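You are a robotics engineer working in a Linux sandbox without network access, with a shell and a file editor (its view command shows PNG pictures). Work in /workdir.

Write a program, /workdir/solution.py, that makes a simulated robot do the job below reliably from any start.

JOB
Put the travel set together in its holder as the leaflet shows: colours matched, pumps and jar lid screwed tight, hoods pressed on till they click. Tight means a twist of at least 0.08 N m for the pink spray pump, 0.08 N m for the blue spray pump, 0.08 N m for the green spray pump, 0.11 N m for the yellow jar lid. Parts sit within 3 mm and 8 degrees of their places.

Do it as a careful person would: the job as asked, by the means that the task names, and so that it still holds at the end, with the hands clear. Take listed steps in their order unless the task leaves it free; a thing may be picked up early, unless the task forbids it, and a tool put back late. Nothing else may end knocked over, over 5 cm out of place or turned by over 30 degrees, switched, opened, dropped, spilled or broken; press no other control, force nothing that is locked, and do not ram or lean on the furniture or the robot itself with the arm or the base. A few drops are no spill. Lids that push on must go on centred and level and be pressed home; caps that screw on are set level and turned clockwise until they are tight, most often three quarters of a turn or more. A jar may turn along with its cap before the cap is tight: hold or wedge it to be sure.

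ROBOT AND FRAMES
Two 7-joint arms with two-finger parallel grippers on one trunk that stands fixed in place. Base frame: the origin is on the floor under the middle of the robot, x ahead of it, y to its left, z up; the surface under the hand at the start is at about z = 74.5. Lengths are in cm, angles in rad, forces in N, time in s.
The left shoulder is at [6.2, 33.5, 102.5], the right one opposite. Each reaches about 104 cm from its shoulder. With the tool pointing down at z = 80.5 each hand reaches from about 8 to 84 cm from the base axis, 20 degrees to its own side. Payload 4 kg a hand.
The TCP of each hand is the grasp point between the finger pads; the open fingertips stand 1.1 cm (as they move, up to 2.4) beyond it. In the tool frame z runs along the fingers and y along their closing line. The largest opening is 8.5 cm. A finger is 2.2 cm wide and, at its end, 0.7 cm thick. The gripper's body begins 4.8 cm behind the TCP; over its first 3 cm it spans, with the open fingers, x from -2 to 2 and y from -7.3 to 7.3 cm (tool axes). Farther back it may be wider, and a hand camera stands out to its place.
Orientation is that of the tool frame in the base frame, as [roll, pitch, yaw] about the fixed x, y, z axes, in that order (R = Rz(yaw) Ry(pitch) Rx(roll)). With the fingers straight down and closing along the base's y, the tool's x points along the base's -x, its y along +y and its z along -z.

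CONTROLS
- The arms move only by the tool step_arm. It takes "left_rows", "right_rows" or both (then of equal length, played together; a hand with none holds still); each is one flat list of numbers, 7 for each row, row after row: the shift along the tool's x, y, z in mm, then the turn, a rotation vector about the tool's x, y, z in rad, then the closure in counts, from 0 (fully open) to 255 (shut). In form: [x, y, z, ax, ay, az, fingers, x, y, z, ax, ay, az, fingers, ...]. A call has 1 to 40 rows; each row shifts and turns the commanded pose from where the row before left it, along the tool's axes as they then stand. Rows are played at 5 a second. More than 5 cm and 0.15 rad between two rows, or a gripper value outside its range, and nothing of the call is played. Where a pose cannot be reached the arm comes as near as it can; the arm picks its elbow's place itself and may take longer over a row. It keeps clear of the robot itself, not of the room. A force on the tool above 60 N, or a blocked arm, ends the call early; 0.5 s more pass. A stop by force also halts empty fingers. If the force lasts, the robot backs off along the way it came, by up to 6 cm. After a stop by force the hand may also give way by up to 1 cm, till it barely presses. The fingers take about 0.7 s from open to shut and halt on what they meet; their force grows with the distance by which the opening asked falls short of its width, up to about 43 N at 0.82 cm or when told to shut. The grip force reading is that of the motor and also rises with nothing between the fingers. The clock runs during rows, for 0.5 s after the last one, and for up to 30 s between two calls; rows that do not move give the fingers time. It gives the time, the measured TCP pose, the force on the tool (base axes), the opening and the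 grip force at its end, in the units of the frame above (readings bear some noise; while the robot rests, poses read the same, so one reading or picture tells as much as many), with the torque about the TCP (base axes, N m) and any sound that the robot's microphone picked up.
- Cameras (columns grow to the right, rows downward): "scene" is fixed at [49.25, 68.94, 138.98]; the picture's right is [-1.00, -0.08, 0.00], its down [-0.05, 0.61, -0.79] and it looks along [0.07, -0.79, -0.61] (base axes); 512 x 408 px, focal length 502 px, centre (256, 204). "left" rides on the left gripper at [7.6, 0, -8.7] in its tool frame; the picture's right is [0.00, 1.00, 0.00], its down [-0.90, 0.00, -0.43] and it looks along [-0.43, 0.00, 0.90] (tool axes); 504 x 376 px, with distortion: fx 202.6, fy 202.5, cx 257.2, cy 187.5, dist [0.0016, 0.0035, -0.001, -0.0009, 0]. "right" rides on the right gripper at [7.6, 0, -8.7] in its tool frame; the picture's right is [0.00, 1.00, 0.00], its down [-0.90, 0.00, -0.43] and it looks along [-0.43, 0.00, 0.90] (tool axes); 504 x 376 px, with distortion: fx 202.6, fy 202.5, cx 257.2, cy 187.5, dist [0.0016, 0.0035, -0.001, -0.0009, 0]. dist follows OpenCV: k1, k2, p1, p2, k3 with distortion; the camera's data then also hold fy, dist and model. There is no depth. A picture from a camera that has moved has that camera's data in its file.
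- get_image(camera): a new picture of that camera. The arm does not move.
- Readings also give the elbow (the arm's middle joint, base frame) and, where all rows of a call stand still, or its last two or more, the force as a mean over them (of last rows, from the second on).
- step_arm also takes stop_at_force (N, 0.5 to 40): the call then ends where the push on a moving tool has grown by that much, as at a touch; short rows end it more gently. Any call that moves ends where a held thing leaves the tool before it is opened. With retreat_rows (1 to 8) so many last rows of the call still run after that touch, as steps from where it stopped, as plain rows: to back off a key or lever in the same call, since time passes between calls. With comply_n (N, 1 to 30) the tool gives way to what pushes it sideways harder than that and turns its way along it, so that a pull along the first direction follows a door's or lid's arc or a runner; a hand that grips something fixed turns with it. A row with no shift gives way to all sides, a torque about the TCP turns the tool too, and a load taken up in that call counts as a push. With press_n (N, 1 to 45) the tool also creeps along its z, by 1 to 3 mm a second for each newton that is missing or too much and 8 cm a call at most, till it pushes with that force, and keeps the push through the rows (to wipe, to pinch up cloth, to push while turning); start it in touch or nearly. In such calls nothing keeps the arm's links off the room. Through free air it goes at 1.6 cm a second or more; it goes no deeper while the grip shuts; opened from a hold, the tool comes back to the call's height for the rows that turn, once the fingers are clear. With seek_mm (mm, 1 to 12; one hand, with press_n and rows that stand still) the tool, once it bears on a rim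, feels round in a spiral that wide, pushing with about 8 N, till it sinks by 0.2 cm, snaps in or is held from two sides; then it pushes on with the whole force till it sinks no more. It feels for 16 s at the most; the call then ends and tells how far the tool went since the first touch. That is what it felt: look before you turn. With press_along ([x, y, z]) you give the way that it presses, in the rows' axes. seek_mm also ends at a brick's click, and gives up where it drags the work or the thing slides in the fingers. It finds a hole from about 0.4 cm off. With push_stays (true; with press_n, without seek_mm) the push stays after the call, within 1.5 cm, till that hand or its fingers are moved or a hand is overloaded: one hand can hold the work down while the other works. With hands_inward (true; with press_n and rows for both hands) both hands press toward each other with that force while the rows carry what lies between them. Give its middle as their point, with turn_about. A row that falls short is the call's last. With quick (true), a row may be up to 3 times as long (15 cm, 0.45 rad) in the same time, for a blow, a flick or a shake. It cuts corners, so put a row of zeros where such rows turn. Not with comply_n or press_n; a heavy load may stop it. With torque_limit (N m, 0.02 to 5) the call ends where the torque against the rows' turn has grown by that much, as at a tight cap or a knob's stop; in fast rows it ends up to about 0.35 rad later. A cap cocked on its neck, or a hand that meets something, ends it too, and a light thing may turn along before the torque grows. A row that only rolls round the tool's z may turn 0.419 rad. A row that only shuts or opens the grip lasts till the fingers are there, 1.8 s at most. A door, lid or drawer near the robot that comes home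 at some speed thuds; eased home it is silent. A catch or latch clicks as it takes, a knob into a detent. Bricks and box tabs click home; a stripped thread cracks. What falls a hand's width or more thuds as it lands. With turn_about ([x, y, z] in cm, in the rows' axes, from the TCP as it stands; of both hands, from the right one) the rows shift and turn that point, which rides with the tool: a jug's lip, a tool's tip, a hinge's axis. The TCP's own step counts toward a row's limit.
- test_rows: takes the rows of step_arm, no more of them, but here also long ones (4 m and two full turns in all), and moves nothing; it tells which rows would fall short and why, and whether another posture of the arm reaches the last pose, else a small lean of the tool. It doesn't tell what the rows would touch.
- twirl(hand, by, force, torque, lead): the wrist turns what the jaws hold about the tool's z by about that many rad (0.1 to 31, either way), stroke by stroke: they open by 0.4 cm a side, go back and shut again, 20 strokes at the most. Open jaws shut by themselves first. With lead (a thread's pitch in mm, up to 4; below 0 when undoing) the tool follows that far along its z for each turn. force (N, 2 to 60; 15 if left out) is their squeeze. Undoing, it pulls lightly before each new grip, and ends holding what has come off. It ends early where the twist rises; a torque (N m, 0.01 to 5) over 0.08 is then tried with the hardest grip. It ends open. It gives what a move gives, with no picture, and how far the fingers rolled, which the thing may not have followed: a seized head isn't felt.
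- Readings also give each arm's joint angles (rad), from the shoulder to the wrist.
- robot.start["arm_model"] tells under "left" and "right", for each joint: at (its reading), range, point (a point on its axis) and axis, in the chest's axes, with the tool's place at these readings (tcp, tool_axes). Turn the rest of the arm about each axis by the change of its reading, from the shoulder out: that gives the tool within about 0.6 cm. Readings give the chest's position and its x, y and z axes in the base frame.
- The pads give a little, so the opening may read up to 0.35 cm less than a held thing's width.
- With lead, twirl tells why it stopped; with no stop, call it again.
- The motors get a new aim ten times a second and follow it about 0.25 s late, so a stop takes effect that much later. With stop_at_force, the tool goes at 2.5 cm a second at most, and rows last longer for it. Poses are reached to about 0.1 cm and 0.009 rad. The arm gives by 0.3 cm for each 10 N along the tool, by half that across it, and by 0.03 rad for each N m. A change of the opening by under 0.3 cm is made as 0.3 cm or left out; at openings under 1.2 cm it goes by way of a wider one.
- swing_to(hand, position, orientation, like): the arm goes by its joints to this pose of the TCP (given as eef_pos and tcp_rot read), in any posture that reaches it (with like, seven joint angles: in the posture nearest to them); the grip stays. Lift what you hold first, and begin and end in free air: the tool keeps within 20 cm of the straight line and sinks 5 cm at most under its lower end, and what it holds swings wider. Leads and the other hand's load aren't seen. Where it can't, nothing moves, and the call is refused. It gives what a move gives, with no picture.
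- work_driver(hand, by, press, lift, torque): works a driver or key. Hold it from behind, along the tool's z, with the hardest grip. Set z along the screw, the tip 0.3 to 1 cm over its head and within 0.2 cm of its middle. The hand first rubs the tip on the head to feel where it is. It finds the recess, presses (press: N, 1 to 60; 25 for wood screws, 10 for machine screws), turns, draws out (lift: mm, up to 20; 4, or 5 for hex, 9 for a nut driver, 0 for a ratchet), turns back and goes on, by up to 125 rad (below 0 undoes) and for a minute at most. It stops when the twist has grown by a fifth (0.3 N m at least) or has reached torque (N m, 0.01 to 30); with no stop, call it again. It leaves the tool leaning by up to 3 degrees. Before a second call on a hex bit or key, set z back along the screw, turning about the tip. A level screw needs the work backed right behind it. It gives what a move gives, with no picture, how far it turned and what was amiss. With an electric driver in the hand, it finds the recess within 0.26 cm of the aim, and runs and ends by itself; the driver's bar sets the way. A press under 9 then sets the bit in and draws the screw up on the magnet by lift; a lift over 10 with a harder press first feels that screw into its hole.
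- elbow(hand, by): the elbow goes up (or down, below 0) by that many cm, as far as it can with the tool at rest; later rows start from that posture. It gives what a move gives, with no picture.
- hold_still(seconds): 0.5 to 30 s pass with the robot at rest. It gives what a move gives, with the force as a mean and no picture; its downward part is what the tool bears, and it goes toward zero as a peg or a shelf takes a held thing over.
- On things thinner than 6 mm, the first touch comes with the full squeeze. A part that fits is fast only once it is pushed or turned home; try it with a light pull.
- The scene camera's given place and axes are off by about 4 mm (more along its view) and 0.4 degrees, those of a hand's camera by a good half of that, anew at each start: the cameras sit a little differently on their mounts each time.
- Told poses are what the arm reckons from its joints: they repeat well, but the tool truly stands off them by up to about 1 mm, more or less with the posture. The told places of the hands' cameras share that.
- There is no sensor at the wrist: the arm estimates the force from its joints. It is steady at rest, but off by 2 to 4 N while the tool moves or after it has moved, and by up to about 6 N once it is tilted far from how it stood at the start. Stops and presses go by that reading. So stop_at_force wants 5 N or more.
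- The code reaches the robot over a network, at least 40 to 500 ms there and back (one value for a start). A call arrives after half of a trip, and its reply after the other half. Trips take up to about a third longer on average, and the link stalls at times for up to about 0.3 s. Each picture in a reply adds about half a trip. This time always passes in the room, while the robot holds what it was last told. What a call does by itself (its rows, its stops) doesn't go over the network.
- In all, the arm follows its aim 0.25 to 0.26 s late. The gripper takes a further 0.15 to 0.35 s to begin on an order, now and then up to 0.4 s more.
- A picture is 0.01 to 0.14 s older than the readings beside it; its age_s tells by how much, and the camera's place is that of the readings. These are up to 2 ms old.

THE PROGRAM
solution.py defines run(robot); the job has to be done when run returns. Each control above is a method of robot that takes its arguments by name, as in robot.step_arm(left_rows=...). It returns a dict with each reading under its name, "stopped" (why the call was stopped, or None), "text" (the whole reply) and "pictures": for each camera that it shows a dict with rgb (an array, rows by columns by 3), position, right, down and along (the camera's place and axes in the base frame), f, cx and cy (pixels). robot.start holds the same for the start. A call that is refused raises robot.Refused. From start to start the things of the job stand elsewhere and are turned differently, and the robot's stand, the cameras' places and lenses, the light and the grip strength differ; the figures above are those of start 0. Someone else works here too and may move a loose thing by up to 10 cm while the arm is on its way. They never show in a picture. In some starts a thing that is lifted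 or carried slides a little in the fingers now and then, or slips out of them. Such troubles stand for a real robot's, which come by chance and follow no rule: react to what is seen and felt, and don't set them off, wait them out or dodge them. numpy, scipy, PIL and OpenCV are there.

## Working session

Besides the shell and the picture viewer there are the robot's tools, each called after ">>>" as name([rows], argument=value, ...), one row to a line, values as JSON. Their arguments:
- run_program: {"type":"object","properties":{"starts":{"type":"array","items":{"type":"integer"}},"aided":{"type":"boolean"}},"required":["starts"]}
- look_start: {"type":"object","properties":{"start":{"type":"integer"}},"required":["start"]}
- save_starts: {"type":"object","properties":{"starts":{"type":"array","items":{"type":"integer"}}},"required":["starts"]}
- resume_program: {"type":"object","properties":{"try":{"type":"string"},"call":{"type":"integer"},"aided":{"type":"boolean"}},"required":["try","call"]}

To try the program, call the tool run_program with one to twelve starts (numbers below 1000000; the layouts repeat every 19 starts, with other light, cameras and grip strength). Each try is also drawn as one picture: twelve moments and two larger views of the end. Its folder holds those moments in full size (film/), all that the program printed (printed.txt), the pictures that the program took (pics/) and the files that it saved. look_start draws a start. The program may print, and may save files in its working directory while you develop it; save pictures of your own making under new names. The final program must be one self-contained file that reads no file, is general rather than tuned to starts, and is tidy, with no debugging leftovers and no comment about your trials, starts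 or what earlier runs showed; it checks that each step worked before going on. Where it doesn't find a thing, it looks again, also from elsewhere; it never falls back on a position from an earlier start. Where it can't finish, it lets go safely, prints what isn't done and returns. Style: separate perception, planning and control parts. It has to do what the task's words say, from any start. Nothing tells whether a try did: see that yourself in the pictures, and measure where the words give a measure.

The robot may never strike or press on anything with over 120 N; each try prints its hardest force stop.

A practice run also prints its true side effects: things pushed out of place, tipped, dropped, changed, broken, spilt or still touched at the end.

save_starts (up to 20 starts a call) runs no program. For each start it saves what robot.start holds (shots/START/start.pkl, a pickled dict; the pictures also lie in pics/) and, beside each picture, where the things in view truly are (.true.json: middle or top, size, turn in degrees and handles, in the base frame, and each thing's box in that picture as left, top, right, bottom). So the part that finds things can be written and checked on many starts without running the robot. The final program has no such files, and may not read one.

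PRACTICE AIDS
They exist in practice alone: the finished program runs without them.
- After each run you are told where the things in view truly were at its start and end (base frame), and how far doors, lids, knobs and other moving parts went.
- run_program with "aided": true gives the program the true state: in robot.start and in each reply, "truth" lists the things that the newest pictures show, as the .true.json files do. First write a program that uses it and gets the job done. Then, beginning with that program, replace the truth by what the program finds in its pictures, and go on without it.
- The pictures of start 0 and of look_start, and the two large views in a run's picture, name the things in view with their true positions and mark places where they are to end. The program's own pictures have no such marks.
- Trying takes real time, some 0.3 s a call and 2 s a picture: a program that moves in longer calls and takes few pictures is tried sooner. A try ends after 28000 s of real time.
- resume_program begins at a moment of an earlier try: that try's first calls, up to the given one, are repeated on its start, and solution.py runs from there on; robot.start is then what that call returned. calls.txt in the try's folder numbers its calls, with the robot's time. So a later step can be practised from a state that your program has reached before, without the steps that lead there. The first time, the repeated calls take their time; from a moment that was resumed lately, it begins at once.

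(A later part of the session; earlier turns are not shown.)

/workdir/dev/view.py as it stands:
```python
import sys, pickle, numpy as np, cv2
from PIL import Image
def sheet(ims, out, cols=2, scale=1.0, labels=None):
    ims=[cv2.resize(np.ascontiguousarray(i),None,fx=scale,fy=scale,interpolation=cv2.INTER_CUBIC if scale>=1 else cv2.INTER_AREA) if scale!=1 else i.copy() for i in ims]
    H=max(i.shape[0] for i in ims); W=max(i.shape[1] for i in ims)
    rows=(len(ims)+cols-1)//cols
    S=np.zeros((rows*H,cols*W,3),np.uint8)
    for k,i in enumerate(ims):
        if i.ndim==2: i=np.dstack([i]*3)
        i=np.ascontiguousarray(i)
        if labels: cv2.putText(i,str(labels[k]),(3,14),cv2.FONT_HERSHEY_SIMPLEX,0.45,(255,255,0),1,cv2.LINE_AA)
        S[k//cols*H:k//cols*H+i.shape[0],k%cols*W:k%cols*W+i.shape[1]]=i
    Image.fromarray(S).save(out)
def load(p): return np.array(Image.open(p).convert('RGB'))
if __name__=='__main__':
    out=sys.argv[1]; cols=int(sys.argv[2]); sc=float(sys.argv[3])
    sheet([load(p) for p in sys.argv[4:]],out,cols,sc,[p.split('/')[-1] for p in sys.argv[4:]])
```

>>> run_program(starts=[3,18], aided=true)

```text
start 3: the program ran to its end; ended at 152 s after 106 calls; force stops 0; side effects: none; picture: runs/015_start3/film.png
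truly, at the start (base frame, cm): travel set holder middle [54.8, 2.8, 75.8], turned 17.0 degrees; pink travel bottle middle [37.1, 33.3, 78.7], turned 33.0 degrees; blue travel bottle middle [62.7, 40.6, 78.7], turned 115.0 degrees; green travel bottle middle [48.8, 19.6, 79.5], turned 93.0 degrees; yellow travel jar middle [53.3, 43.0, 77.1], turned -10.0 degrees; pink spray pump middle [45.7, -28.6, 76.6], turned -4.0 degrees; pink pump hood middle [39.5, -35.2, 76.1], turned -111.0 degrees; blue spray pump middle [44.5, -20.5, 76.6], turned -113.0 degrees; blue pump hood middle [38.1, -20.2, 75.7], turned 84.0 degrees; green spray pump middle [37.3, -40.7, 75.8], turned -164.0 degrees; green pump hood middle [57.2, -37.2, 76.6], turned -49.0 degrees; yellow jar lid middle [59.3, 20.4, 75.8], turned 144.0 degrees; pump rack middle [50.0, -26.9, 78.2], turned -89.0 degrees; bottle board middle [50.8, 29.9, 74.9], turned -88.0 degrees; travel set leaflet middle [87.4, -6.3, 87.8], turned -97.0 degrees
truly, at the end (base frame, cm): travel set holder middle [54.8, 2.8, 75.8], turned 17.0 degrees; pink travel bottle middle [37.1, 33.3, 78.7], turned 33.0 degrees; blue travel bottle middle [62.7, 40.6, 78.7], turned 115.0 degrees; green travel bottle middle [48.8, 19.6, 79.5], turned 93.0 degrees; yellow travel jar middle [53.3, 43.0, 77.1], turned -10.0 degrees; pink spray pump middle [45.7, -28.6, 76.6], turned -4.0 degrees; pink pump hood middle [39.5, -35.2, 76.1], turned -111.0 degrees; blue spray pump middle [44.5, -20.5, 76.6], turned -113.0 degrees; blue pump hood middle [38.1, -20.2, 75.7], turned 84.0 degrees; green spray pump middle [37.3, -40.7, 75.8], turned -164.0 degrees; green pump hood middle [57.2, -37.2, 76.6], turned -49.0 degrees; yellow jar lid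 middle [59.3, 20.4, 75.8], turned 144.0 degrees; bottle board middle [50.8, 29.9, 74.9], turned -88.0 degrees; pump rack middle [50.0, -26.9, 78.2], turned -89.0 degrees; teal face towel middle [71.6, -53.9, 76.5], its own corners [[77.7, -63.8, 75.9], [64.8, -54.0, 74.8], [64.3, -55.2, 78.6], [81.9, -44.8, 74.8]], 32% lying open
survey 39.3 29.901440620422363
end 151.4 117.57082772254944

start 18: the program ran to its end; ended at 139 s after 106 calls; force stops 0; side effects: none; picture: runs/015_start18/film.png
truly, at the start (base frame, cm): travel set holder middle [58.3, -12.5, 75.8], turned 68.0 degrees; pink travel bottle middle [62.0, 7.9, 79.5], turned 171.0 degrees; blue travel bottle middle [59.7, 34.0, 76.1], turned -165.0 degrees; green travel bottle middle [43.8, 12.8, 78.7], turned 56.0 degrees; yellow travel jar middle [69.8, 27.4, 76.6], turned -26.0 degrees; pink spray pump middle [48.1, -37.1, 75.9], turned 134.0 degrees; pink pump hood middle [52.8, -32.9, 75.7], turned -180.0 degrees; blue spray pump middle [48.5, -48.3, 75.8], turned -1.0 degrees; blue pump hood middle [58.0, -31.0, 75.8], turned 60.0 degrees; green spray pump middle [57.9, -45.0, 76.6], turned 33.0 degrees; green pump hood middle [53.3, -50.9, 76.6], turned -18.0 degrees; yellow jar lid middle [46.7, 19.5, 75.7], turned -103.0 degrees; bottle board middle [56.5, 14.0, 74.9], turned -90.0 degrees; pump rack middle [60.4, -46.1, 78.2], turned -90.0 degrees
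truly, at the end (base frame, cm): travel set holder middle [58.3, -12.5, 75.8], turned 68.0 degrees; pink travel bottle middle [62.0, 7.9, 79.5], turned 171.0 degrees; blue travel bottle middle [59.7, 34.0, 76.1], turned -165.0 degrees; green travel bottle middle [43.8, 12.8, 78.7], turned 56.0 degrees; yellow travel jar middle [69.8, 27.4, 76.6], turned -26.0 degrees; pink spray pump middle [48.1, -37.1, 75.9], turned 134.0 degrees; pink pump hood middle [52.8, -32.9, 75.7], turned -180.0 degrees; blue spray pump middle [48.5, -48.3, 75.8], turned -1.0 degrees; blue pump hood middle [58.0, -31.0, 75.8], turned 60.0 degrees; green spray pump middle [57.9, -45.0, 76.6], turned 33.0 degrees; green pump hood middle [53.3, -50.9, 76.6], turned -18.0 degrees; yellow jar lid middle [46.7, 19.5, 75.7], turned -103.0 degrees; pump rack middle [60.4, -46.1, 78.2], turned -90.0 degrees; bottle board middle [56.5, 14.0, 74.9], turned -90.0 degrees
survey 33.6 26.5454580783844
end 139.4 110.52334976196289
```

>>> run_program(starts=[2,4,8,9,17,10,13,7], aided=true)

```text
start 2: the program ran to its end; ended at 183 s after 106 calls; force stops 0; side effects: none; picture: runs/016_start2/film.png
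truly, at the start (base frame, cm): travel set holder middle [52.4, 4.0, 75.8], turned -1.0 degrees; pink travel bottle middle [58.7, 12.4, 76.1], turned -145.0 degrees; blue travel bottle middle [38.1, 20.8, 78.7], turned 153.0 degrees; green travel bottle middle [32.6, 35.4, 78.7], turned -146.0 degrees; yellow travel jar middle [52.2, 22.8, 77.4], turned 30.0 degrees; pink spray pump middle [33.8, -21.7, 75.8], turned -29.0 degrees; pink pump hood middle [33.3, -39.7, 75.8], turned -47.0 degrees; blue spray pump middle [56.3, -36.1, 75.8], turned 178.0 degrees; blue pump hood middle [46.7, -29.6, 76.6], turned 104.0 degrees; green spray pump middle [30.2, -32.2, 75.8], turned 16.0 degrees; green pump hood middle [50.6, -13.8, 75.7], turned 177.0 degrees; yellow jar lid middle [44.2, 36.8, 75.7], turned 10.0 degrees; pump rack middle [47.4, -26.5, 78.2], turned -86.0 degrees; bottle board middle [51.1, 27.0, 74.9], turned -65.0 degrees; teal face towel middle [66.5, -54.0, 76.5], its own corners [[72.7, -63.8, 75.9], [59.8, -54.0, 74.8], [59.3, -55.2, 78.6], [76.9, -44.8, 74.8]], 32% lying open; travel set leaflet middle [83.2, -2.9, 87.8], turned -79.0 degrees
truly, at the end (base frame, cm): travel set holder middle [52.4, 4.0, 75.8], turned -1.0 degrees; pink travel bottle middle [58.7, 12.4, 76.1], turned -145.0 degrees; blue travel bottle middle [38.1, 20.8, 78.7], turned 153.0 degrees; green travel bottle middle [32.6, 35.4, 78.7], turned -146.0 degrees; yellow travel jar middle [52.2, 22.8, 77.4], turned 30.0 degrees; pink spray pump middle [33.8, -21.7, 75.8], turned -29.0 degrees; pink pump hood middle [33.3, -39.7, 75.8], turned -47.0 degrees; blue spray pump middle [56.3, -36.1, 75.8], turned 178.0 degrees; blue pump hood middle [46.7, -29.6, 76.6], turned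 104.0 degrees; green spray pump middle [30.2, -32.2, 75.8], turned 16.0 degrees; green pump hood middle [50.6, -13.8, 75.7], turned 177.0 degrees; yellow jar lid middle [44.2, 36.8, 75.7], turned 10.0 degrees; pump rack middle [47.4, -26.5, 78.2], turned -86.0 degrees; bottle board middle [51.1, 27.0, 74.9], turned -65.0 degrees; teal face towel middle [66.5, -54.0, 76.5], its own corners [[72.7, -63.8, 75.9], [59.8, -54.0, 74.8], [59.3, -55.2, 78.6], [76.9, -44.8, 74.8]], 32% lying open
survey 45.2 31.45464253425598
end 182.9 125.18887400627136

start 4: the program ran to its end; ended at 180 s after 106 calls; force stops 0; side effects: none; picture: runs/016_start4/film.png
truly, at the start (base frame, cm): travel set holder middle [34.0, -3.2, 75.8], turned -91.0 degrees; pink travel bottle middle [42.2, 20.0, 79.5], turned -156.0 degrees; blue travel bottle middle [55.0, 25.1, 79.5], turned -145.0 degrees; green travel bottle middle [31.7, 38.2, 76.1], turned -23.0 degrees; yellow travel jar middle [41.2, 28.1, 77.4], turned 176.0 degrees; pink spray pump middle [34.3, -37.5, 75.9], turned -176.0 degrees; pink pump hood middle [55.6, -21.5, 75.7], turned -18.0 degrees; blue spray pump middle [46.1, -45.3, 75.8], turned 149.0 degrees; blue pump hood middle [45.4, -34.2, 76.6], turned 46.0 degrees; green spray pump middle [47.4, -22.1, 75.8], turned -90.0 degrees; green pump hood middle [37.6, -47.0, 75.8], turned 57.0 degrees; yellow jar lid middle [44.7, 36.4, 75.8], turned 142.0 degrees; pump rack middle [46.5, -34.0, 78.2], turned -90.0 degrees; bottle board middle [48.4, 24.7, 74.9], turned -92.0 degrees
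truly, at the end (base frame, cm): travel set holder middle [34.0, -3.2, 75.8], turned -91.0 degrees; pink travel bottle middle [42.2, 20.0, 79.5], turned -156.0 degrees; blue travel bottle middle [55.0, 25.1, 79.5], turned -145.0 degrees; green travel bottle middle [31.7, 38.2, 76.1], turned -23.0 degrees; yellow travel jar middle [41.2, 28.1, 77.4], turned 176.0 degrees; pink spray pump middle [34.3, -37.5, 75.9], turned -176.0 degrees; pink pump hood middle [55.6, -21.5, 75.7], turned -18.0 degrees; blue spray pump middle [46.1, -45.3, 75.8], turned 149.0 degrees; blue pump hood middle [45.4, -34.2, 76.6], turned 46.0 degrees; green spray pump middle [47.4, -22.1, 75.8], turned -90.0 degrees; green pump hood middle [37.6, -47.0, 75.8], turned 57.0 degrees; yellow jar lid middle [44.7, 36.4, 75.8], turned 142.0 degrees; pump rack middle [46.5, -34.0, 78.2], turned -90.0 degrees; bottle board middle [48.4, 24.7, 74.9], turned -92.0 degrees; teal face towel middle [66.6, -58.9, 76.5], its own corners [[72.7, -68.8, 75.9], [59.8, -59.0, 74.8], [59.3, -60.2, 78.6], [76.9, -49.8, 74.8]], 32% lying open
survey 45.3 29.823853731155396
end 179.6 121.8178346157074

start 8: the program ran to its end; ended at 150 s after 106 calls; force stops 0; side effects: none; picture: runs/016_start8/film.png
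truly, at the start (base frame, cm): travel set holder middle [56.7, -1.9, 75.8], turned -171.0 degrees; pink travel bottle middle [37.7, 29.3, 76.1], turned -117.0 degrees; blue travel bottle middle [40.9, 10.2, 76.1], turned 26.0 degrees; green travel bottle middle [63.4, 37.3, 78.7], turned 109.0 degrees; yellow travel jar middle [57.5, 14.4, 77.4], turned -119.0 degrees; pink spray pump middle [57.9, -14.3, 75.8], turned -112.0 degrees; pink pump hood middle [37.3, -23.0, 75.8], turned -105.0 degrees; blue spray pump middle [50.1, -48.5, 75.8], turned -77.0 degrees; blue pump hood middle [37.0, -35.5, 75.8], turned -147.0 degrees; green spray pump middle [45.7, -21.4, 75.8], turned -10.0 degrees; green pump hood middle [38.5, -42.9, 75.8], turned -48.0 degrees; yellow jar lid middle [59.0, 23.0, 75.9], turned -18.0 degrees; bottle board middle [54.9, 22.3, 74.9], turned -95.0 degrees; pump rack middle [51.5, -34.0, 78.2], turned -90.0 degrees
truly, at the end (base frame, cm): travel set holder middle [56.7, -1.9, 75.8], turned -171.0 degrees; pink travel bottle middle [37.7, 29.3, 76.1], turned -117.0 degrees; green travel bottle middle [63.4, 37.3, 78.7], turned 109.0 degrees; yellow travel jar middle [57.5, 14.4, 77.4], turned -119.0 degrees; pink spray pump middle [57.9, -14.3, 75.8], turned -112.0 degrees; pink pump hood middle [37.3, -23.0, 75.8], turned -105.0 degrees; blue spray pump middle [50.1, -48.5, 75.8], turned -77.0 degrees; blue pump hood middle [37.0, -35.5, 75.8], turned -147.0 degrees; green spray pump middle [45.7, -21.4, 75.8], turned -10.0 degrees; green pump hood middle [38.5, -42.9, 75.8], turned -48.0 degrees; yellow jar lid middle [59.0, 23.0, 75.9], turned -18.0 degrees; pump rack middle [51.5, -34.0, 78.2], turned -90.0 degrees; bottle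 board middle [54.9, 22.3, 74.9], turned -95.0 degrees; teal face towel middle [71.5, -59.0, 76.5], its own corners [[77.7, -68.8, 75.9], [64.8, -59.0, 74.8], [64.3, -60.2, 78.6], [81.9, -49.8, 74.8]], 32% lying open
survey 39.6 27.943920135498047
end 149.8 108.56437849998474

start 9: the program ran to its end; ended at 133 s after 106 calls; force stops 0; side effects: none; picture: runs/016_start9/film.png
truly, at the start (base frame, cm): travel set holder middle [50.0, -3.5, 75.8], turned 65.0 degrees; pink travel bottle middle [64.2, 20.7, 79.5], turned 6.0 degrees; blue travel bottle middle [41.8, 12.2, 76.1], turned 14.0 degrees; green travel bottle middle [51.1, 42.0, 76.1], turned -130.0 degrees; yellow travel jar middle [43.3, 33.5, 76.6], turned 179.0 degrees; pink spray pump middle [51.4, -24.1, 75.8], turned -132.0 degrees; pink pump hood middle [57.2, -29.0, 76.6], turned 95.0 degrees; blue spray pump middle [49.4, -31.7, 76.6], turned -120.0 degrees; blue pump hood middle [50.4, -39.6, 76.6], turned 97.0 degrees; green spray pump middle [56.2, -35.0, 76.6], turned 118.0 degrees; green pump hood middle [65.1, -47.1, 75.7], turned -176.0 degrees; yellow jar lid middle [55.1, 15.8, 75.9], turned -54.0 degrees; pump rack middle [57.5, -34.3, 78.2], turned -88.0 degrees; bottle board middle [56.5, 24.0, 74.9], turned -90.0 degrees
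truly, at the end (base frame, cm): travel set holder middle [50.0, -3.5, 75.8], turned 65.0 degrees; pink travel bottle middle [64.2, 20.7, 79.5], turned 6.0 degrees; blue travel bottle middle [41.8, 12.2, 76.1], turned 14.0 degrees; green travel bottle middle [51.1, 42.0, 76.1], turned -130.0 degrees; yellow travel jar middle [43.3, 33.5, 76.6], turned 179.0 degrees; pink spray pump middle [51.4, -24.1, 75.8], turned -132.0 degrees; pink pump hood middle [57.2, -29.0, 76.6], turned 95.0 degrees; blue spray pump middle [49.4, -31.7, 76.6], turned -120.0 degrees; blue pump hood middle [50.4, -39.6, 76.6], turned 97.0 degrees; green spray pump middle [56.2, -35.0, 76.6], turned 118.0 degrees; green pump hood middle [65.1, -47.1, 75.7], turned -176.0 degrees; yellow jar lid middle [55.1, 15.8, 75.9], turned -54.0 degrees; pump rack middle [57.5, -34.3, 78.2], turned -88.0 degrees; bottle board middle [56.5, 24.0, 74.9], turned -90.0 degrees
survey 35.2 24.95586585998535
end 133.3 98.26494979858398

start 17: the program ran to its end; ended at 160 s after 106 calls; force stops 0; side effects: none; picture: runs/016_start17/film.png
truly, at the start (base frame, cm): travel set holder middle [37.5, 12.5, 75.8], turned 169.0 degrees; pink travel bottle middle [32.8, 47.2, 79.5], turned -143.0 degrees; blue travel bottle middle [43.9, 28.2, 79.5], turned -85.0 degrees; green travel bottle middle [41.0, 38.5, 79.5], turned 154.0 degrees; yellow travel jar middle [27.0, 24.9, 77.1], turned -14.0 degrees; pink spray pump middle [42.6, -26.4, 76.6], turned 1.0 degrees; pink pump hood middle [43.2, -34.3, 76.6], turned -16.0 degrees; blue spray pump middle [32.9, -21.3, 77.3], turned -148.0 degrees; blue pump hood middle [28.4, -21.2, 75.8], turned 143.0 degrees; green spray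 pump middle [31.4, -11.0, 75.8], turned -140.0 degrees; green pump hood middle [48.5, -11.7, 75.8], turned -83.0 degrees; yellow jar lid middle [46.2, 43.8, 75.9], turned 100.0 degrees; pump rack middle [41.5, -24.0, 78.2], turned -90.0 degrees; bottle board middle [38.2, 35.1, 74.9], turned -105.0 degrees; travel set leaflet middle [76.0, -1.1, 87.8], turned -105.0 degrees
truly, at the end (base frame, cm): travel set holder middle [37.5, 12.5, 75.8], turned 169.0 degrees; pink travel bottle middle [32.8, 47.2, 79.5], turned -143.0 degrees; blue travel bottle middle [43.9, 28.2, 79.5], turned -85.0 degrees; green travel bottle middle [41.0, 38.5, 79.5], turned 154.0 degrees; yellow travel jar middle [27.0, 24.9, 77.1], turned -14.0 degrees; pink spray pump middle [42.6, -26.4, 76.6], turned 1.0 degrees; pink pump hood middle [43.2, -34.3, 76.6], turned -16.0 degrees; blue spray pump middle [32.9, -21.3, 77.3], turned -148.0 degrees; blue pump hood middle [28.4, -21.2, 75.8], turned 143.0 degrees; green spray pump middle [31.4, -11.0, 75.8], turned -140.0 degrees; green pump hood middle [48.5, -11.7, 75.8], turned -83.0 degrees; yellow jar lid middle [46.2, 43.8, 75.9], turned 100.0 degrees; bottle board middle [38.2, 35.1, 74.9], turned -105.0 degrees; pump rack middle [41.5, -24.0, 78.2], turned -90.0 degrees; teal face towel middle [61.6, -48.9, 76.5], its own corners [[67.7, -58.8, 75.9], [54.8, -49.0, 74.8], [54.3, -50.2, 78.6], [71.9, -39.8, 74.8]], 32% lying open
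survey 40.7 29.18373417854309
end 160.1 114.83982396125793

start 10: the program ran to its end; ended at 137 s after 106 calls; force stops 0; side effects: none; picture: runs/016_start10/film.png
truly, at the start (base frame, cm): travel set holder middle [58.5, 2.5, 75.8], turned -4.0 degrees; pink travel bottle middle [64.1, 28.2, 79.5], turned -117.0 degrees; blue travel bottle middle [58.0, 35.5, 79.5], turned -135.0 degrees; green travel bottle middle [56.4, 25.2, 79.5], turned 120.0 degrees; yellow travel jar middle [59.0, 12.4, 76.6], turned -176.0 degrees; pink spray pump middle [42.6, -39.6, 75.8], turned 66.0 degrees; pink pump hood middle [63.8, -34.5, 76.6], turned 101.0 degrees; blue spray pump middle [41.9, -34.8, 75.8], turned -126.0 degrees; blue pump hood middle [52.1, -39.9, 76.6], turned -132.0 degrees; green spray pump middle [60.2, -21.3, 75.7], turned 94.0 degrees; green pump hood middle [44.7, -29.0, 75.7], turned 89.0 degrees; yellow jar lid middle [51.1, 17.4, 75.1], turned 79.0 degrees; bottle board middle [60.1, 30.3, 74.9], turned -117.0 degrees; pump rack middle [56.3, -35.3, 78.2], turned -90.0 degrees
truly, at the end (base frame, cm): travel set holder middle [58.5, 2.5, 75.8], turned -4.0 degrees; pink travel bottle middle [64.1, 28.2, 79.5], turned -117.0 degrees; blue travel bottle middle [58.0, 35.5, 79.5], turned -135.0 degrees; green travel bottle middle [56.4, 25.2, 79.5], turned 120.0 degrees; yellow travel jar middle [59.0, 12.4, 76.6], turned -176.0 degrees; pink spray pump middle [42.6, -39.6, 75.8], turned 66.0 degrees; pink pump hood middle [63.8, -34.5, 76.6], turned 101.0 degrees; blue spray pump middle [41.9, -34.8, 75.8], turned -126.0 degrees; blue pump hood middle [52.1, -39.9, 76.6], turned -132.0 degrees; green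 spray pump middle [60.2, -21.3, 75.7], turned 94.0 degrees; green pump hood middle [44.7, -29.0, 75.7], turned 89.0 degrees; yellow jar lid middle [51.1, 17.4, 75.1], turned 79.0 degrees; pump rack middle [56.3, -35.3, 78.2], turned -90.0 degrees; bottle board middle [60.1, 30.3, 74.9], turned -117.0 degrees
survey 36.6 27.1532084941864
end 137.0 104.60087847709656

start 13: the program ran to its end; ended at 139 s after 106 calls; force stops 0; side effects: none; picture: runs/016_start13/film.png
truly, at the start (base frame, cm): travel set holder middle [44.3, -2.7, 75.8], turned 36.0 degrees; pink travel bottle middle [36.7, 33.4, 79.5], turned -28.0 degrees; blue travel bottle middle [28.2, 13.2, 78.7], turned -174.0 degrees; green travel bottle middle [39.2, 21.4, 79.5], turned 79.0 degrees; yellow travel jar middle [39.4, 11.0, 77.2], turned -52.0 degrees; pink spray pump middle [45.9, -21.1, 75.8], turned -96.0 degrees; pink pump hood middle [29.3, -29.9, 75.8], turned -127.0 degrees; blue spray pump middle [41.6, -37.2, 76.6], turned -107.0 degrees; blue pump hood middle [53.1, -45.7, 75.8], turned -21.0 degrees; green spray pump middle [36.8, -47.2, 75.8], turned -35.0 degrees; green pump hood middle [32.4, -22.5, 75.8], turned 69.0 degrees; yellow jar lid middle [47.1, 14.7, 75.9], turned 147.0 degrees; pump rack middle [45.1, -32.7, 78.2], turned -83.0 degrees; teal face towel middle [61.6, -58.9, 76.5], its own corners [[67.7, -68.8, 75.9], [54.8, -59.0, 74.8], [54.3, -60.2, 78.6], [71.9, -49.8, 74.8]], 32% lying open; bottle board middle [42.0, 22.9, 74.9], turned -93.0 degrees; travel set leaflet middle [75.9, -11.3, 87.8], turned -77.0 degrees
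truly, at the end (base frame, cm): travel set holder middle [44.3, -2.7, 75.8], turned 36.0 degrees; pink travel bottle middle [36.7, 33.4, 79.5], turned -28.0 degrees; blue travel bottle middle [28.2, 13.2, 78.7], turned -174.0 degrees; green travel bottle middle [39.2, 21.4, 79.5], turned 79.0 degrees; yellow travel jar middle [39.4, 11.0, 77.2], turned -52.0 degrees; pink spray pump middle [45.9, -21.1, 75.8], turned -96.0 degrees; pink pump hood middle [29.3, -29.9, 75.8], turned -127.0 degrees; blue spray pump middle [41.6, -37.2, 76.6], turned -107.0 degrees; blue pump hood middle [53.1, -45.7, 75.8], turned -21.0 degrees; green spray pump middle [36.8, -47.2, 75.8], turned -35.0 degrees; green pump hood middle [32.4, -22.5, 75.8], turned 69.0 degrees; yellow jar lid middle [47.1, 14.7, 75.9], turned 147.0 degrees; pump rack middle [45.1, -32.7, 78.2], turned -83.0 degrees; bottle board middle [42.0, 22.9, 74.9], turned -93.0 degrees; teal face towel middle [61.6, -58.9, 76.5], its own corners [[67.7, -68.8, 75.9], [54.8, -59.0, 74.8], [54.3, -60.2, 78.6], [71.9, -49.8, 74.8]], 32% lying open
survey 34.3 24.30886197090149
end 139.2 100.72970342636108

start 7: the program ran to its end; ended at 147 s after 106 calls; force stops 0; side effects: none; picture: runs/016_start7/film.png
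truly, at the start (base frame, cm): travel set holder middle [48.5, -8.8, 75.8], turned -138.0 degrees; pink travel bottle middle [37.3, 25.3, 79.5], turned -180.0 degrees; blue travel bottle middle [27.8, 22.7, 78.7], turned -86.0 degrees; green travel bottle middle [41.1, 17.2, 79.5], turned -52.0 degrees; yellow travel jar middle [50.0, 7.8, 77.0], turned -27.0 degrees; pink spray pump middle [29.6, -43.8, 75.7], turned 162.0 degrees; pink pump hood middle [41.9, -25.8, 75.8], turned -116.0 degrees; blue spray pump middle [28.0, -29.9, 75.8], turned -80.0 degrees; blue pump hood middle [39.8, -50.5, 76.6], turned 106.0 degrees; green spray pump middle [39.6, -45.1, 76.6], turned 11.0 degrees; green pump hood middle [45.0, -50.8, 76.6], turned 163.0 degrees; yellow jar lid middle [30.7, 11.4, 75.1], turned -31.0 degrees; pump rack middle [41.8, -40.9, 78.2], turned -80.0 degrees; teal face towel middle [61.5, -64.0, 76.5], its own corners [[67.7, -73.8, 75.9], [54.8, -64.0, 74.8], [54.3, -65.2, 78.6], [71.9, -54.8, 74.8]], 32% lying open; bottle board middle [47.4, 21.2, 74.9], turned -73.0 degrees; travel set leaflet middle [77.9, -15.8, 87.8], turned -69.0 degrees
truly, at the end (base frame, cm): travel set holder middle [48.5, -8.8, 75.8], turned -138.0 degrees; pink travel bottle middle [37.3, 25.3, 79.5], turned -180.0 degrees; blue travel bottle middle [27.8, 22.7, 78.7], turned -86.0 degrees; green travel bottle middle [41.1, 17.2, 79.5], turned -52.0 degrees; yellow travel jar middle [50.0, 7.8, 77.0], turned -27.0 degrees; pink spray pump middle [29.6, -43.8, 75.7], turned 162.0 degrees; pink pump hood middle [41.9, -25.8, 75.8], turned -116.0 degrees; blue spray pump middle [28.0, -29.9, 75.8], turned -80.0 degrees; blue pump hood middle [39.8, -50.5, 76.6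], turned 106.0 degrees; green spray pump middle [39.6, -45.1, 76.6], turned 11.0 degrees; green pump hood middle [45.0, -50.8, 76.6], turned 163.0 degrees; yellow jar lid middle [30.7, 11.4, 75.1], turned -31.0 degrees; pump rack middle [41.8, -40.9, 78.2], turned -80.0 degrees; bottle board middle [47.4, 21.2, 74.9], turned -73.0 degrees; teal face towel middle [61.5, -64.0, 76.5], its own corners [[67.7, -73.8, 75.9], [54.8, -64.0, 74.8], [54.3, -65.2, 78.6], [71.9, -54.8, 74.8]], 32% lying open
survey 35.6 26.251783847808838
end 146.9 108.32053112983704
```

```bash
cd /workdir; du -sh runs; df -h . | tail -1
```

```text
563M	runs
/dev/vda        252G  2.0G   80G   3% /
```

```bash
cd /workdir
cat > dev/data.py <<'EOF'
import pickle, glob
RUNS={3:'015',18:'015',2:'016',4:'016',8:'016',9:'016',17:'016',10:'016',13:'016',7:'016'}
def log(s): return pickle.load(open(f'/workdir/runs/{RUNS[s]}_start{s}/log.pkl','rb'))
def truth(L):
    T={}
    for l in L:
        for t in l['truth']: T[t['name']]=t
    return T
EOF
python3 -c "
import sys; sys.path.insert(0,'dev')
from view import *; from data import *
ims=[];lab=[]
for s,i in zip(RUNS,[0,1,2,3,4,5,6,7,5,7]):
    L=log(s); ims.append(L[i]['pic']['rgb']); lab.append('%d/%d'%(s,i))
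sheet(ims[:9],'tmp/a.png',3,1,lab)
"
```

```text
(no output)
```

View /workdir/tmp/a.png

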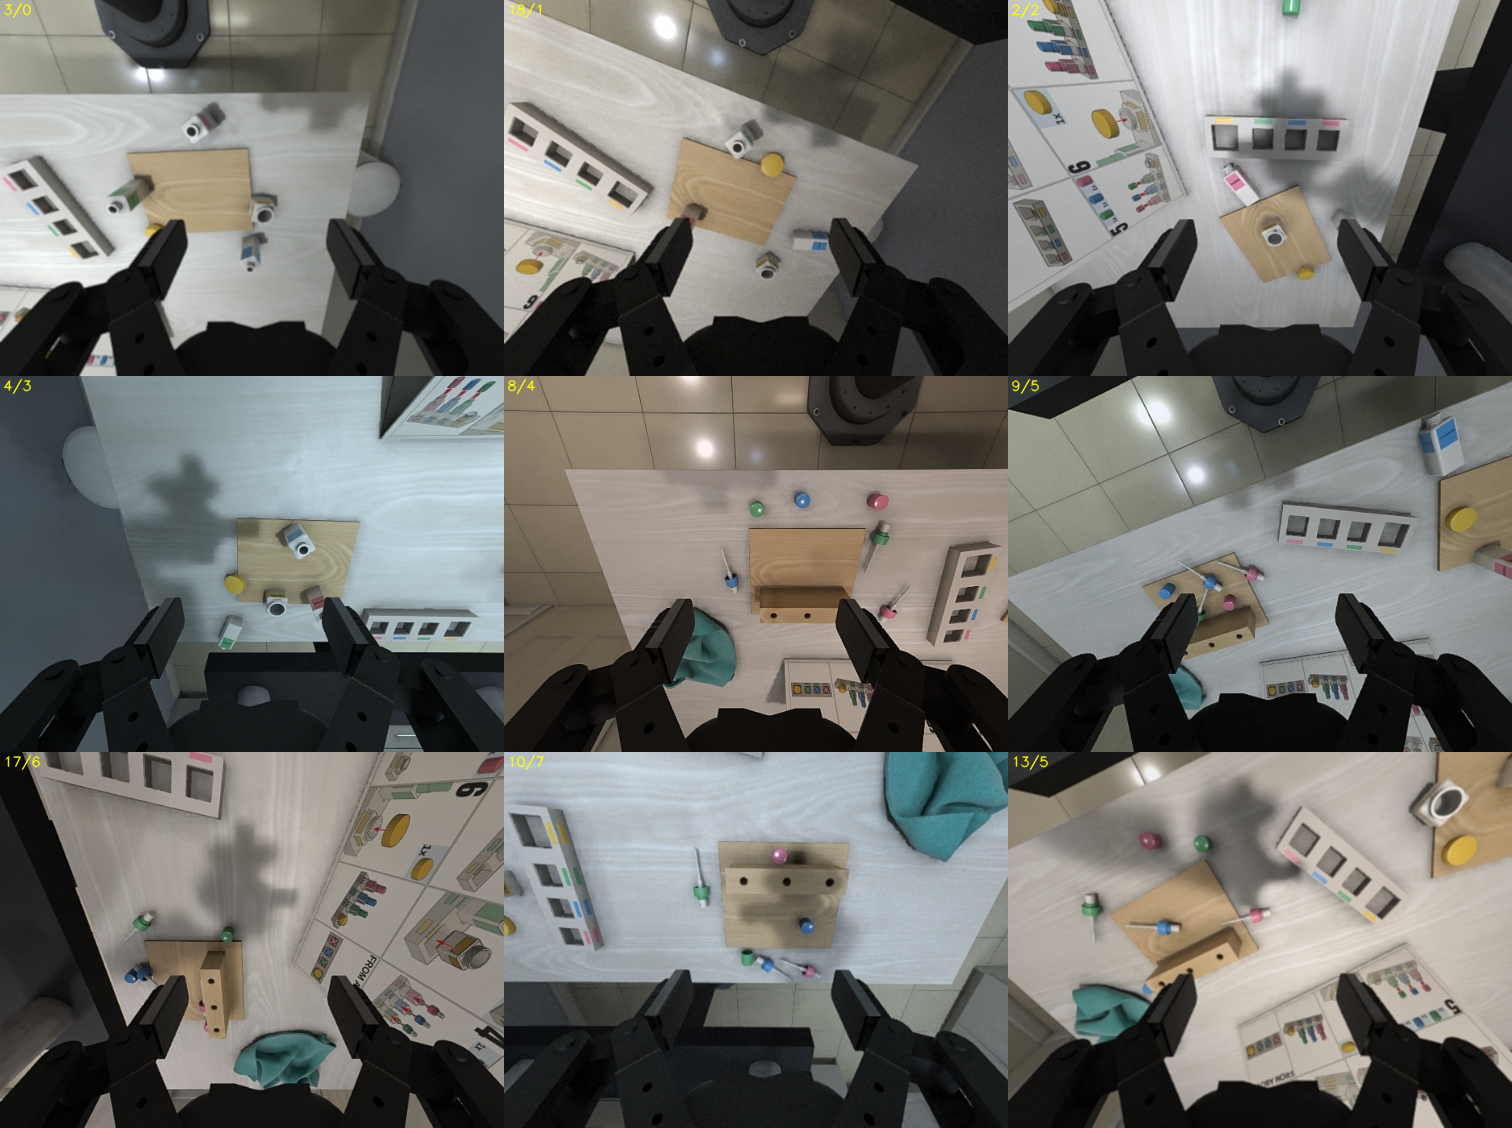

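```bash
cd /workdir && ls && ls src dev runs && cat src/a_common.py src/d1_kin.py
```

```text
dev
pics
runs
shots
solution.py
src
start0
tmp
dev:
arm0.py
base.py
cam.py
collect.py
data.py
e1.py
e2.py
e3.py
e4.py
e5.py
e6.py
e7.py
mk.sh
view.py

runs:
002_start0
003_start0
004_start0
005_start0
006_start0
007_start0
008_start0
009_start0
010_start0
011_start0
012_start0
013_start0
014_start0
015_start18
015_start3
016_start10
016_start13
016_start17
016_start2
016_start4
016_start7
016_start8
016_start9

src:
a_common.py
d1_kin.py
import itertools
from dataclasses import dataclass, field

import cv2
import numpy as np
from scipy.spatial.transform import Rotation

X, Y, Z = np.eye(3)


def unit(v):
    return v / np.maximum(np.linalg.norm(v, axis=-1, keepdims=True), 1e-12)


def rot(vector):
    """Rotation matrix of a rotation vector."""
    return cv2.Rodrigues(np.asarray(vector, float))[0]


def rotvec(matrix):
    return Rotation.from_matrix(matrix).as_rotvec()


def angle_between(a, b):
    return float(np.arccos(np.clip(unit(a) @ unit(b), -1.0, 1.0)))


def turn_onto(a, b):
    """The smallest rotation that takes direction a to direction b."""
    axis = np.cross(a, b)
    if np.linalg.norm(axis) < 1e-9:
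        axis = np.cross(a, X if abs(a[0]) < 0.9 else Y)
    return rot(unit(axis) * angle_between(a, b))


def heading(angle):
    return np.array([np.cos(angle), np.sin(angle), 0.0])


class Pose:
    """A rigid transform: rotation matrix R and position p (cm)."""

    def __init__(self, R=np.eye(3), p=(0.0, 0.0, 0.0)):
        self.R = np.array(R, float)
        self.p = np.array(p, float)

    def __matmul__(self, other):
        return Pose(self.R @ other.R, self.R @ other.p + self.p)

    def apply(self, points):
        return np.asarray(points, float) @ self.R.T + self.p

    def local(self, points):
        return (np.asarray(points, float) - self.p) @ self.R

    def inverse(self):
        return Pose(self.R.T, -self.R.T @ self.p)

    def shifted(self, by):
        return Pose(self.R, self.p + by)

    def toward(self, other, share):
        turn = rot(share * rotvec(self.R.T @ other.R))
        return Pose(self.R @ turn, self.p + share * (other.p - self.p))

    def gap_to(self, other):
        """Distance (cm) and angle (rad) to another pose."""
        return (float(np.linalg.norm(other.p - self.p)),
                float(np.linalg.norm(rotvec(self.R.T @ other.R))))

    @property
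    def axis(self):
        return self.R[:, 2]

    @property
    def yaw(self):
        return float(np.arctan2(self.R[1, 0], self.R[0, 0]))


def pointing_down(yaw, lean=0.0):
    """Tool axes with the camera's side toward yaw; a positive lean swings the fingers that way."""
    x = heading(yaw)
    return np.column_stack([x, np.cross(-Z, x), -Z]) @ rot(Y * lean)
class Kinematics:
    """The arm as a ball shoulder, a hinged elbow and a ball wrist."""

    SWIVELS = np.radians(np.arange(-70, 71, 5))

    def __init__(self, model, chest):
        points, axes = chest.apply(model["point"]), np.array(model["axis"]) @ chest.R.T
        self.limits = np.array(model["range"])
        self.shoulder = points[1]
        self.outward = np.sign(self.shoulder[1])
        self.upper = np.linalg.norm(points[3] - points[1])
        self.fore = np.linalg.norm(points[5] - points[3])
        self.hand = np.linalg.norm(chest.apply(model["tcp"]) - points[5])
        self.signs, R = np.ones(7), np.eye(3)
        for i, reading in enumerate(model["at"]):
            own = Y if i % 2 else Z
            self.signs[i] = np.sign(axes[i] @ (R @ own))
            R = R @ rot(own * self.signs[i] * reading)
        self.mount = R.T @ chest.R @ np.array(model["tool_axes"]).T

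    def forward(self, joints):
        R, p = np.eye(3), self.shoulder.copy()
        for i, length in enumerate((0, self.upper, 0, self.fore, 0, self.hand, 0)):
            R = R @ rot((Y if i % 2 else Z) * self.signs[i] * joints[i])
            p += length * R[:, 2]
        return Pose(R @ self.mount, p)

    def solve(self, pose, near=None):
        """Joint angles for a tool pose and a cost for their comfort, or None if out of reach."""
        wrist = pose.p - self.hand * pose.axis
        span = np.linalg.norm(wrist - self.shoulder)
        if not 27.0 < span < self.upper + self.fore - 1.0:
            return None
        line = (wrist - self.shoulder) / span
        up = unit(Z - line * line[2])
        out = np.cross(up, line) * self.outward
        along = (self.upper ** 2 - self.fore ** 2 + span ** 2) / (2 * span)
        radial = np.outer(np.cos(self.SWIVELS), up) + np.outer(np.sin(self.SWIVELS), out)
        upper = unit(along * line + np.sqrt(self.upper ** 2 - along ** 2) * radial)
        fore = unit(span * line - self.upper * upper)
        hand = np.broadcast_to(pose.axis, fore.shape)
        hinges = [unit(np.cross(a, b)) for a, b in ((Z, upper), (upper, fore), (fore, hand))]
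        flange_y = (pose.R @ self.mount.T)[:, 1]

        def twist(a, b, about):
            return np.arctan2((np.cross(a, b) * about).sum(-1), (a * b).sum(-1))

        def bend(a, b):
            return np.arccos(np.clip((a * b).sum(-1), -1, 1))

        joints = self.signs * np.column_stack([
            twist(Y, hinges[0], Z), bend(Z, upper), twist(hinges[0], hinges[1], upper),
            bend(upper, fore), twist(hinges[1], hinges[2], fore), bend(fore, hand),
            twist(hinges[2], flange_y, hand)])
        behind = np.abs(joints[:, 0]) > np.pi / 2
        joints[behind, 1] *= -1
        for i in (0, 2):
            joints[behind, i] -= np.pi * np.sign(joints[behind, i])
        margin = np.minimum(joints - self.limits[:, 0], self.limits[:, 1] - joints)[:, 3:]
        cost = 2 * (self.SWIVELS - 0.15) ** 2 + (10 * np.maximum(0.4 - margin, 0) ** 2).sum(1)
        cost += 0.1 * max(span - (self.upper + self.fore - 4), 0) ** 2
        valid = (margin.min(1) > 0.08) & (joints[:, 5] > 0.2)
        if near is not None:
            valid &= np.abs(joints - near)[:, 3:].max(1) < 1.5
        if not valid.any():
            return None
        best = np.argmin(np.where(valid, cost, np.inf))
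        return joints[best], float(cost[best])
```

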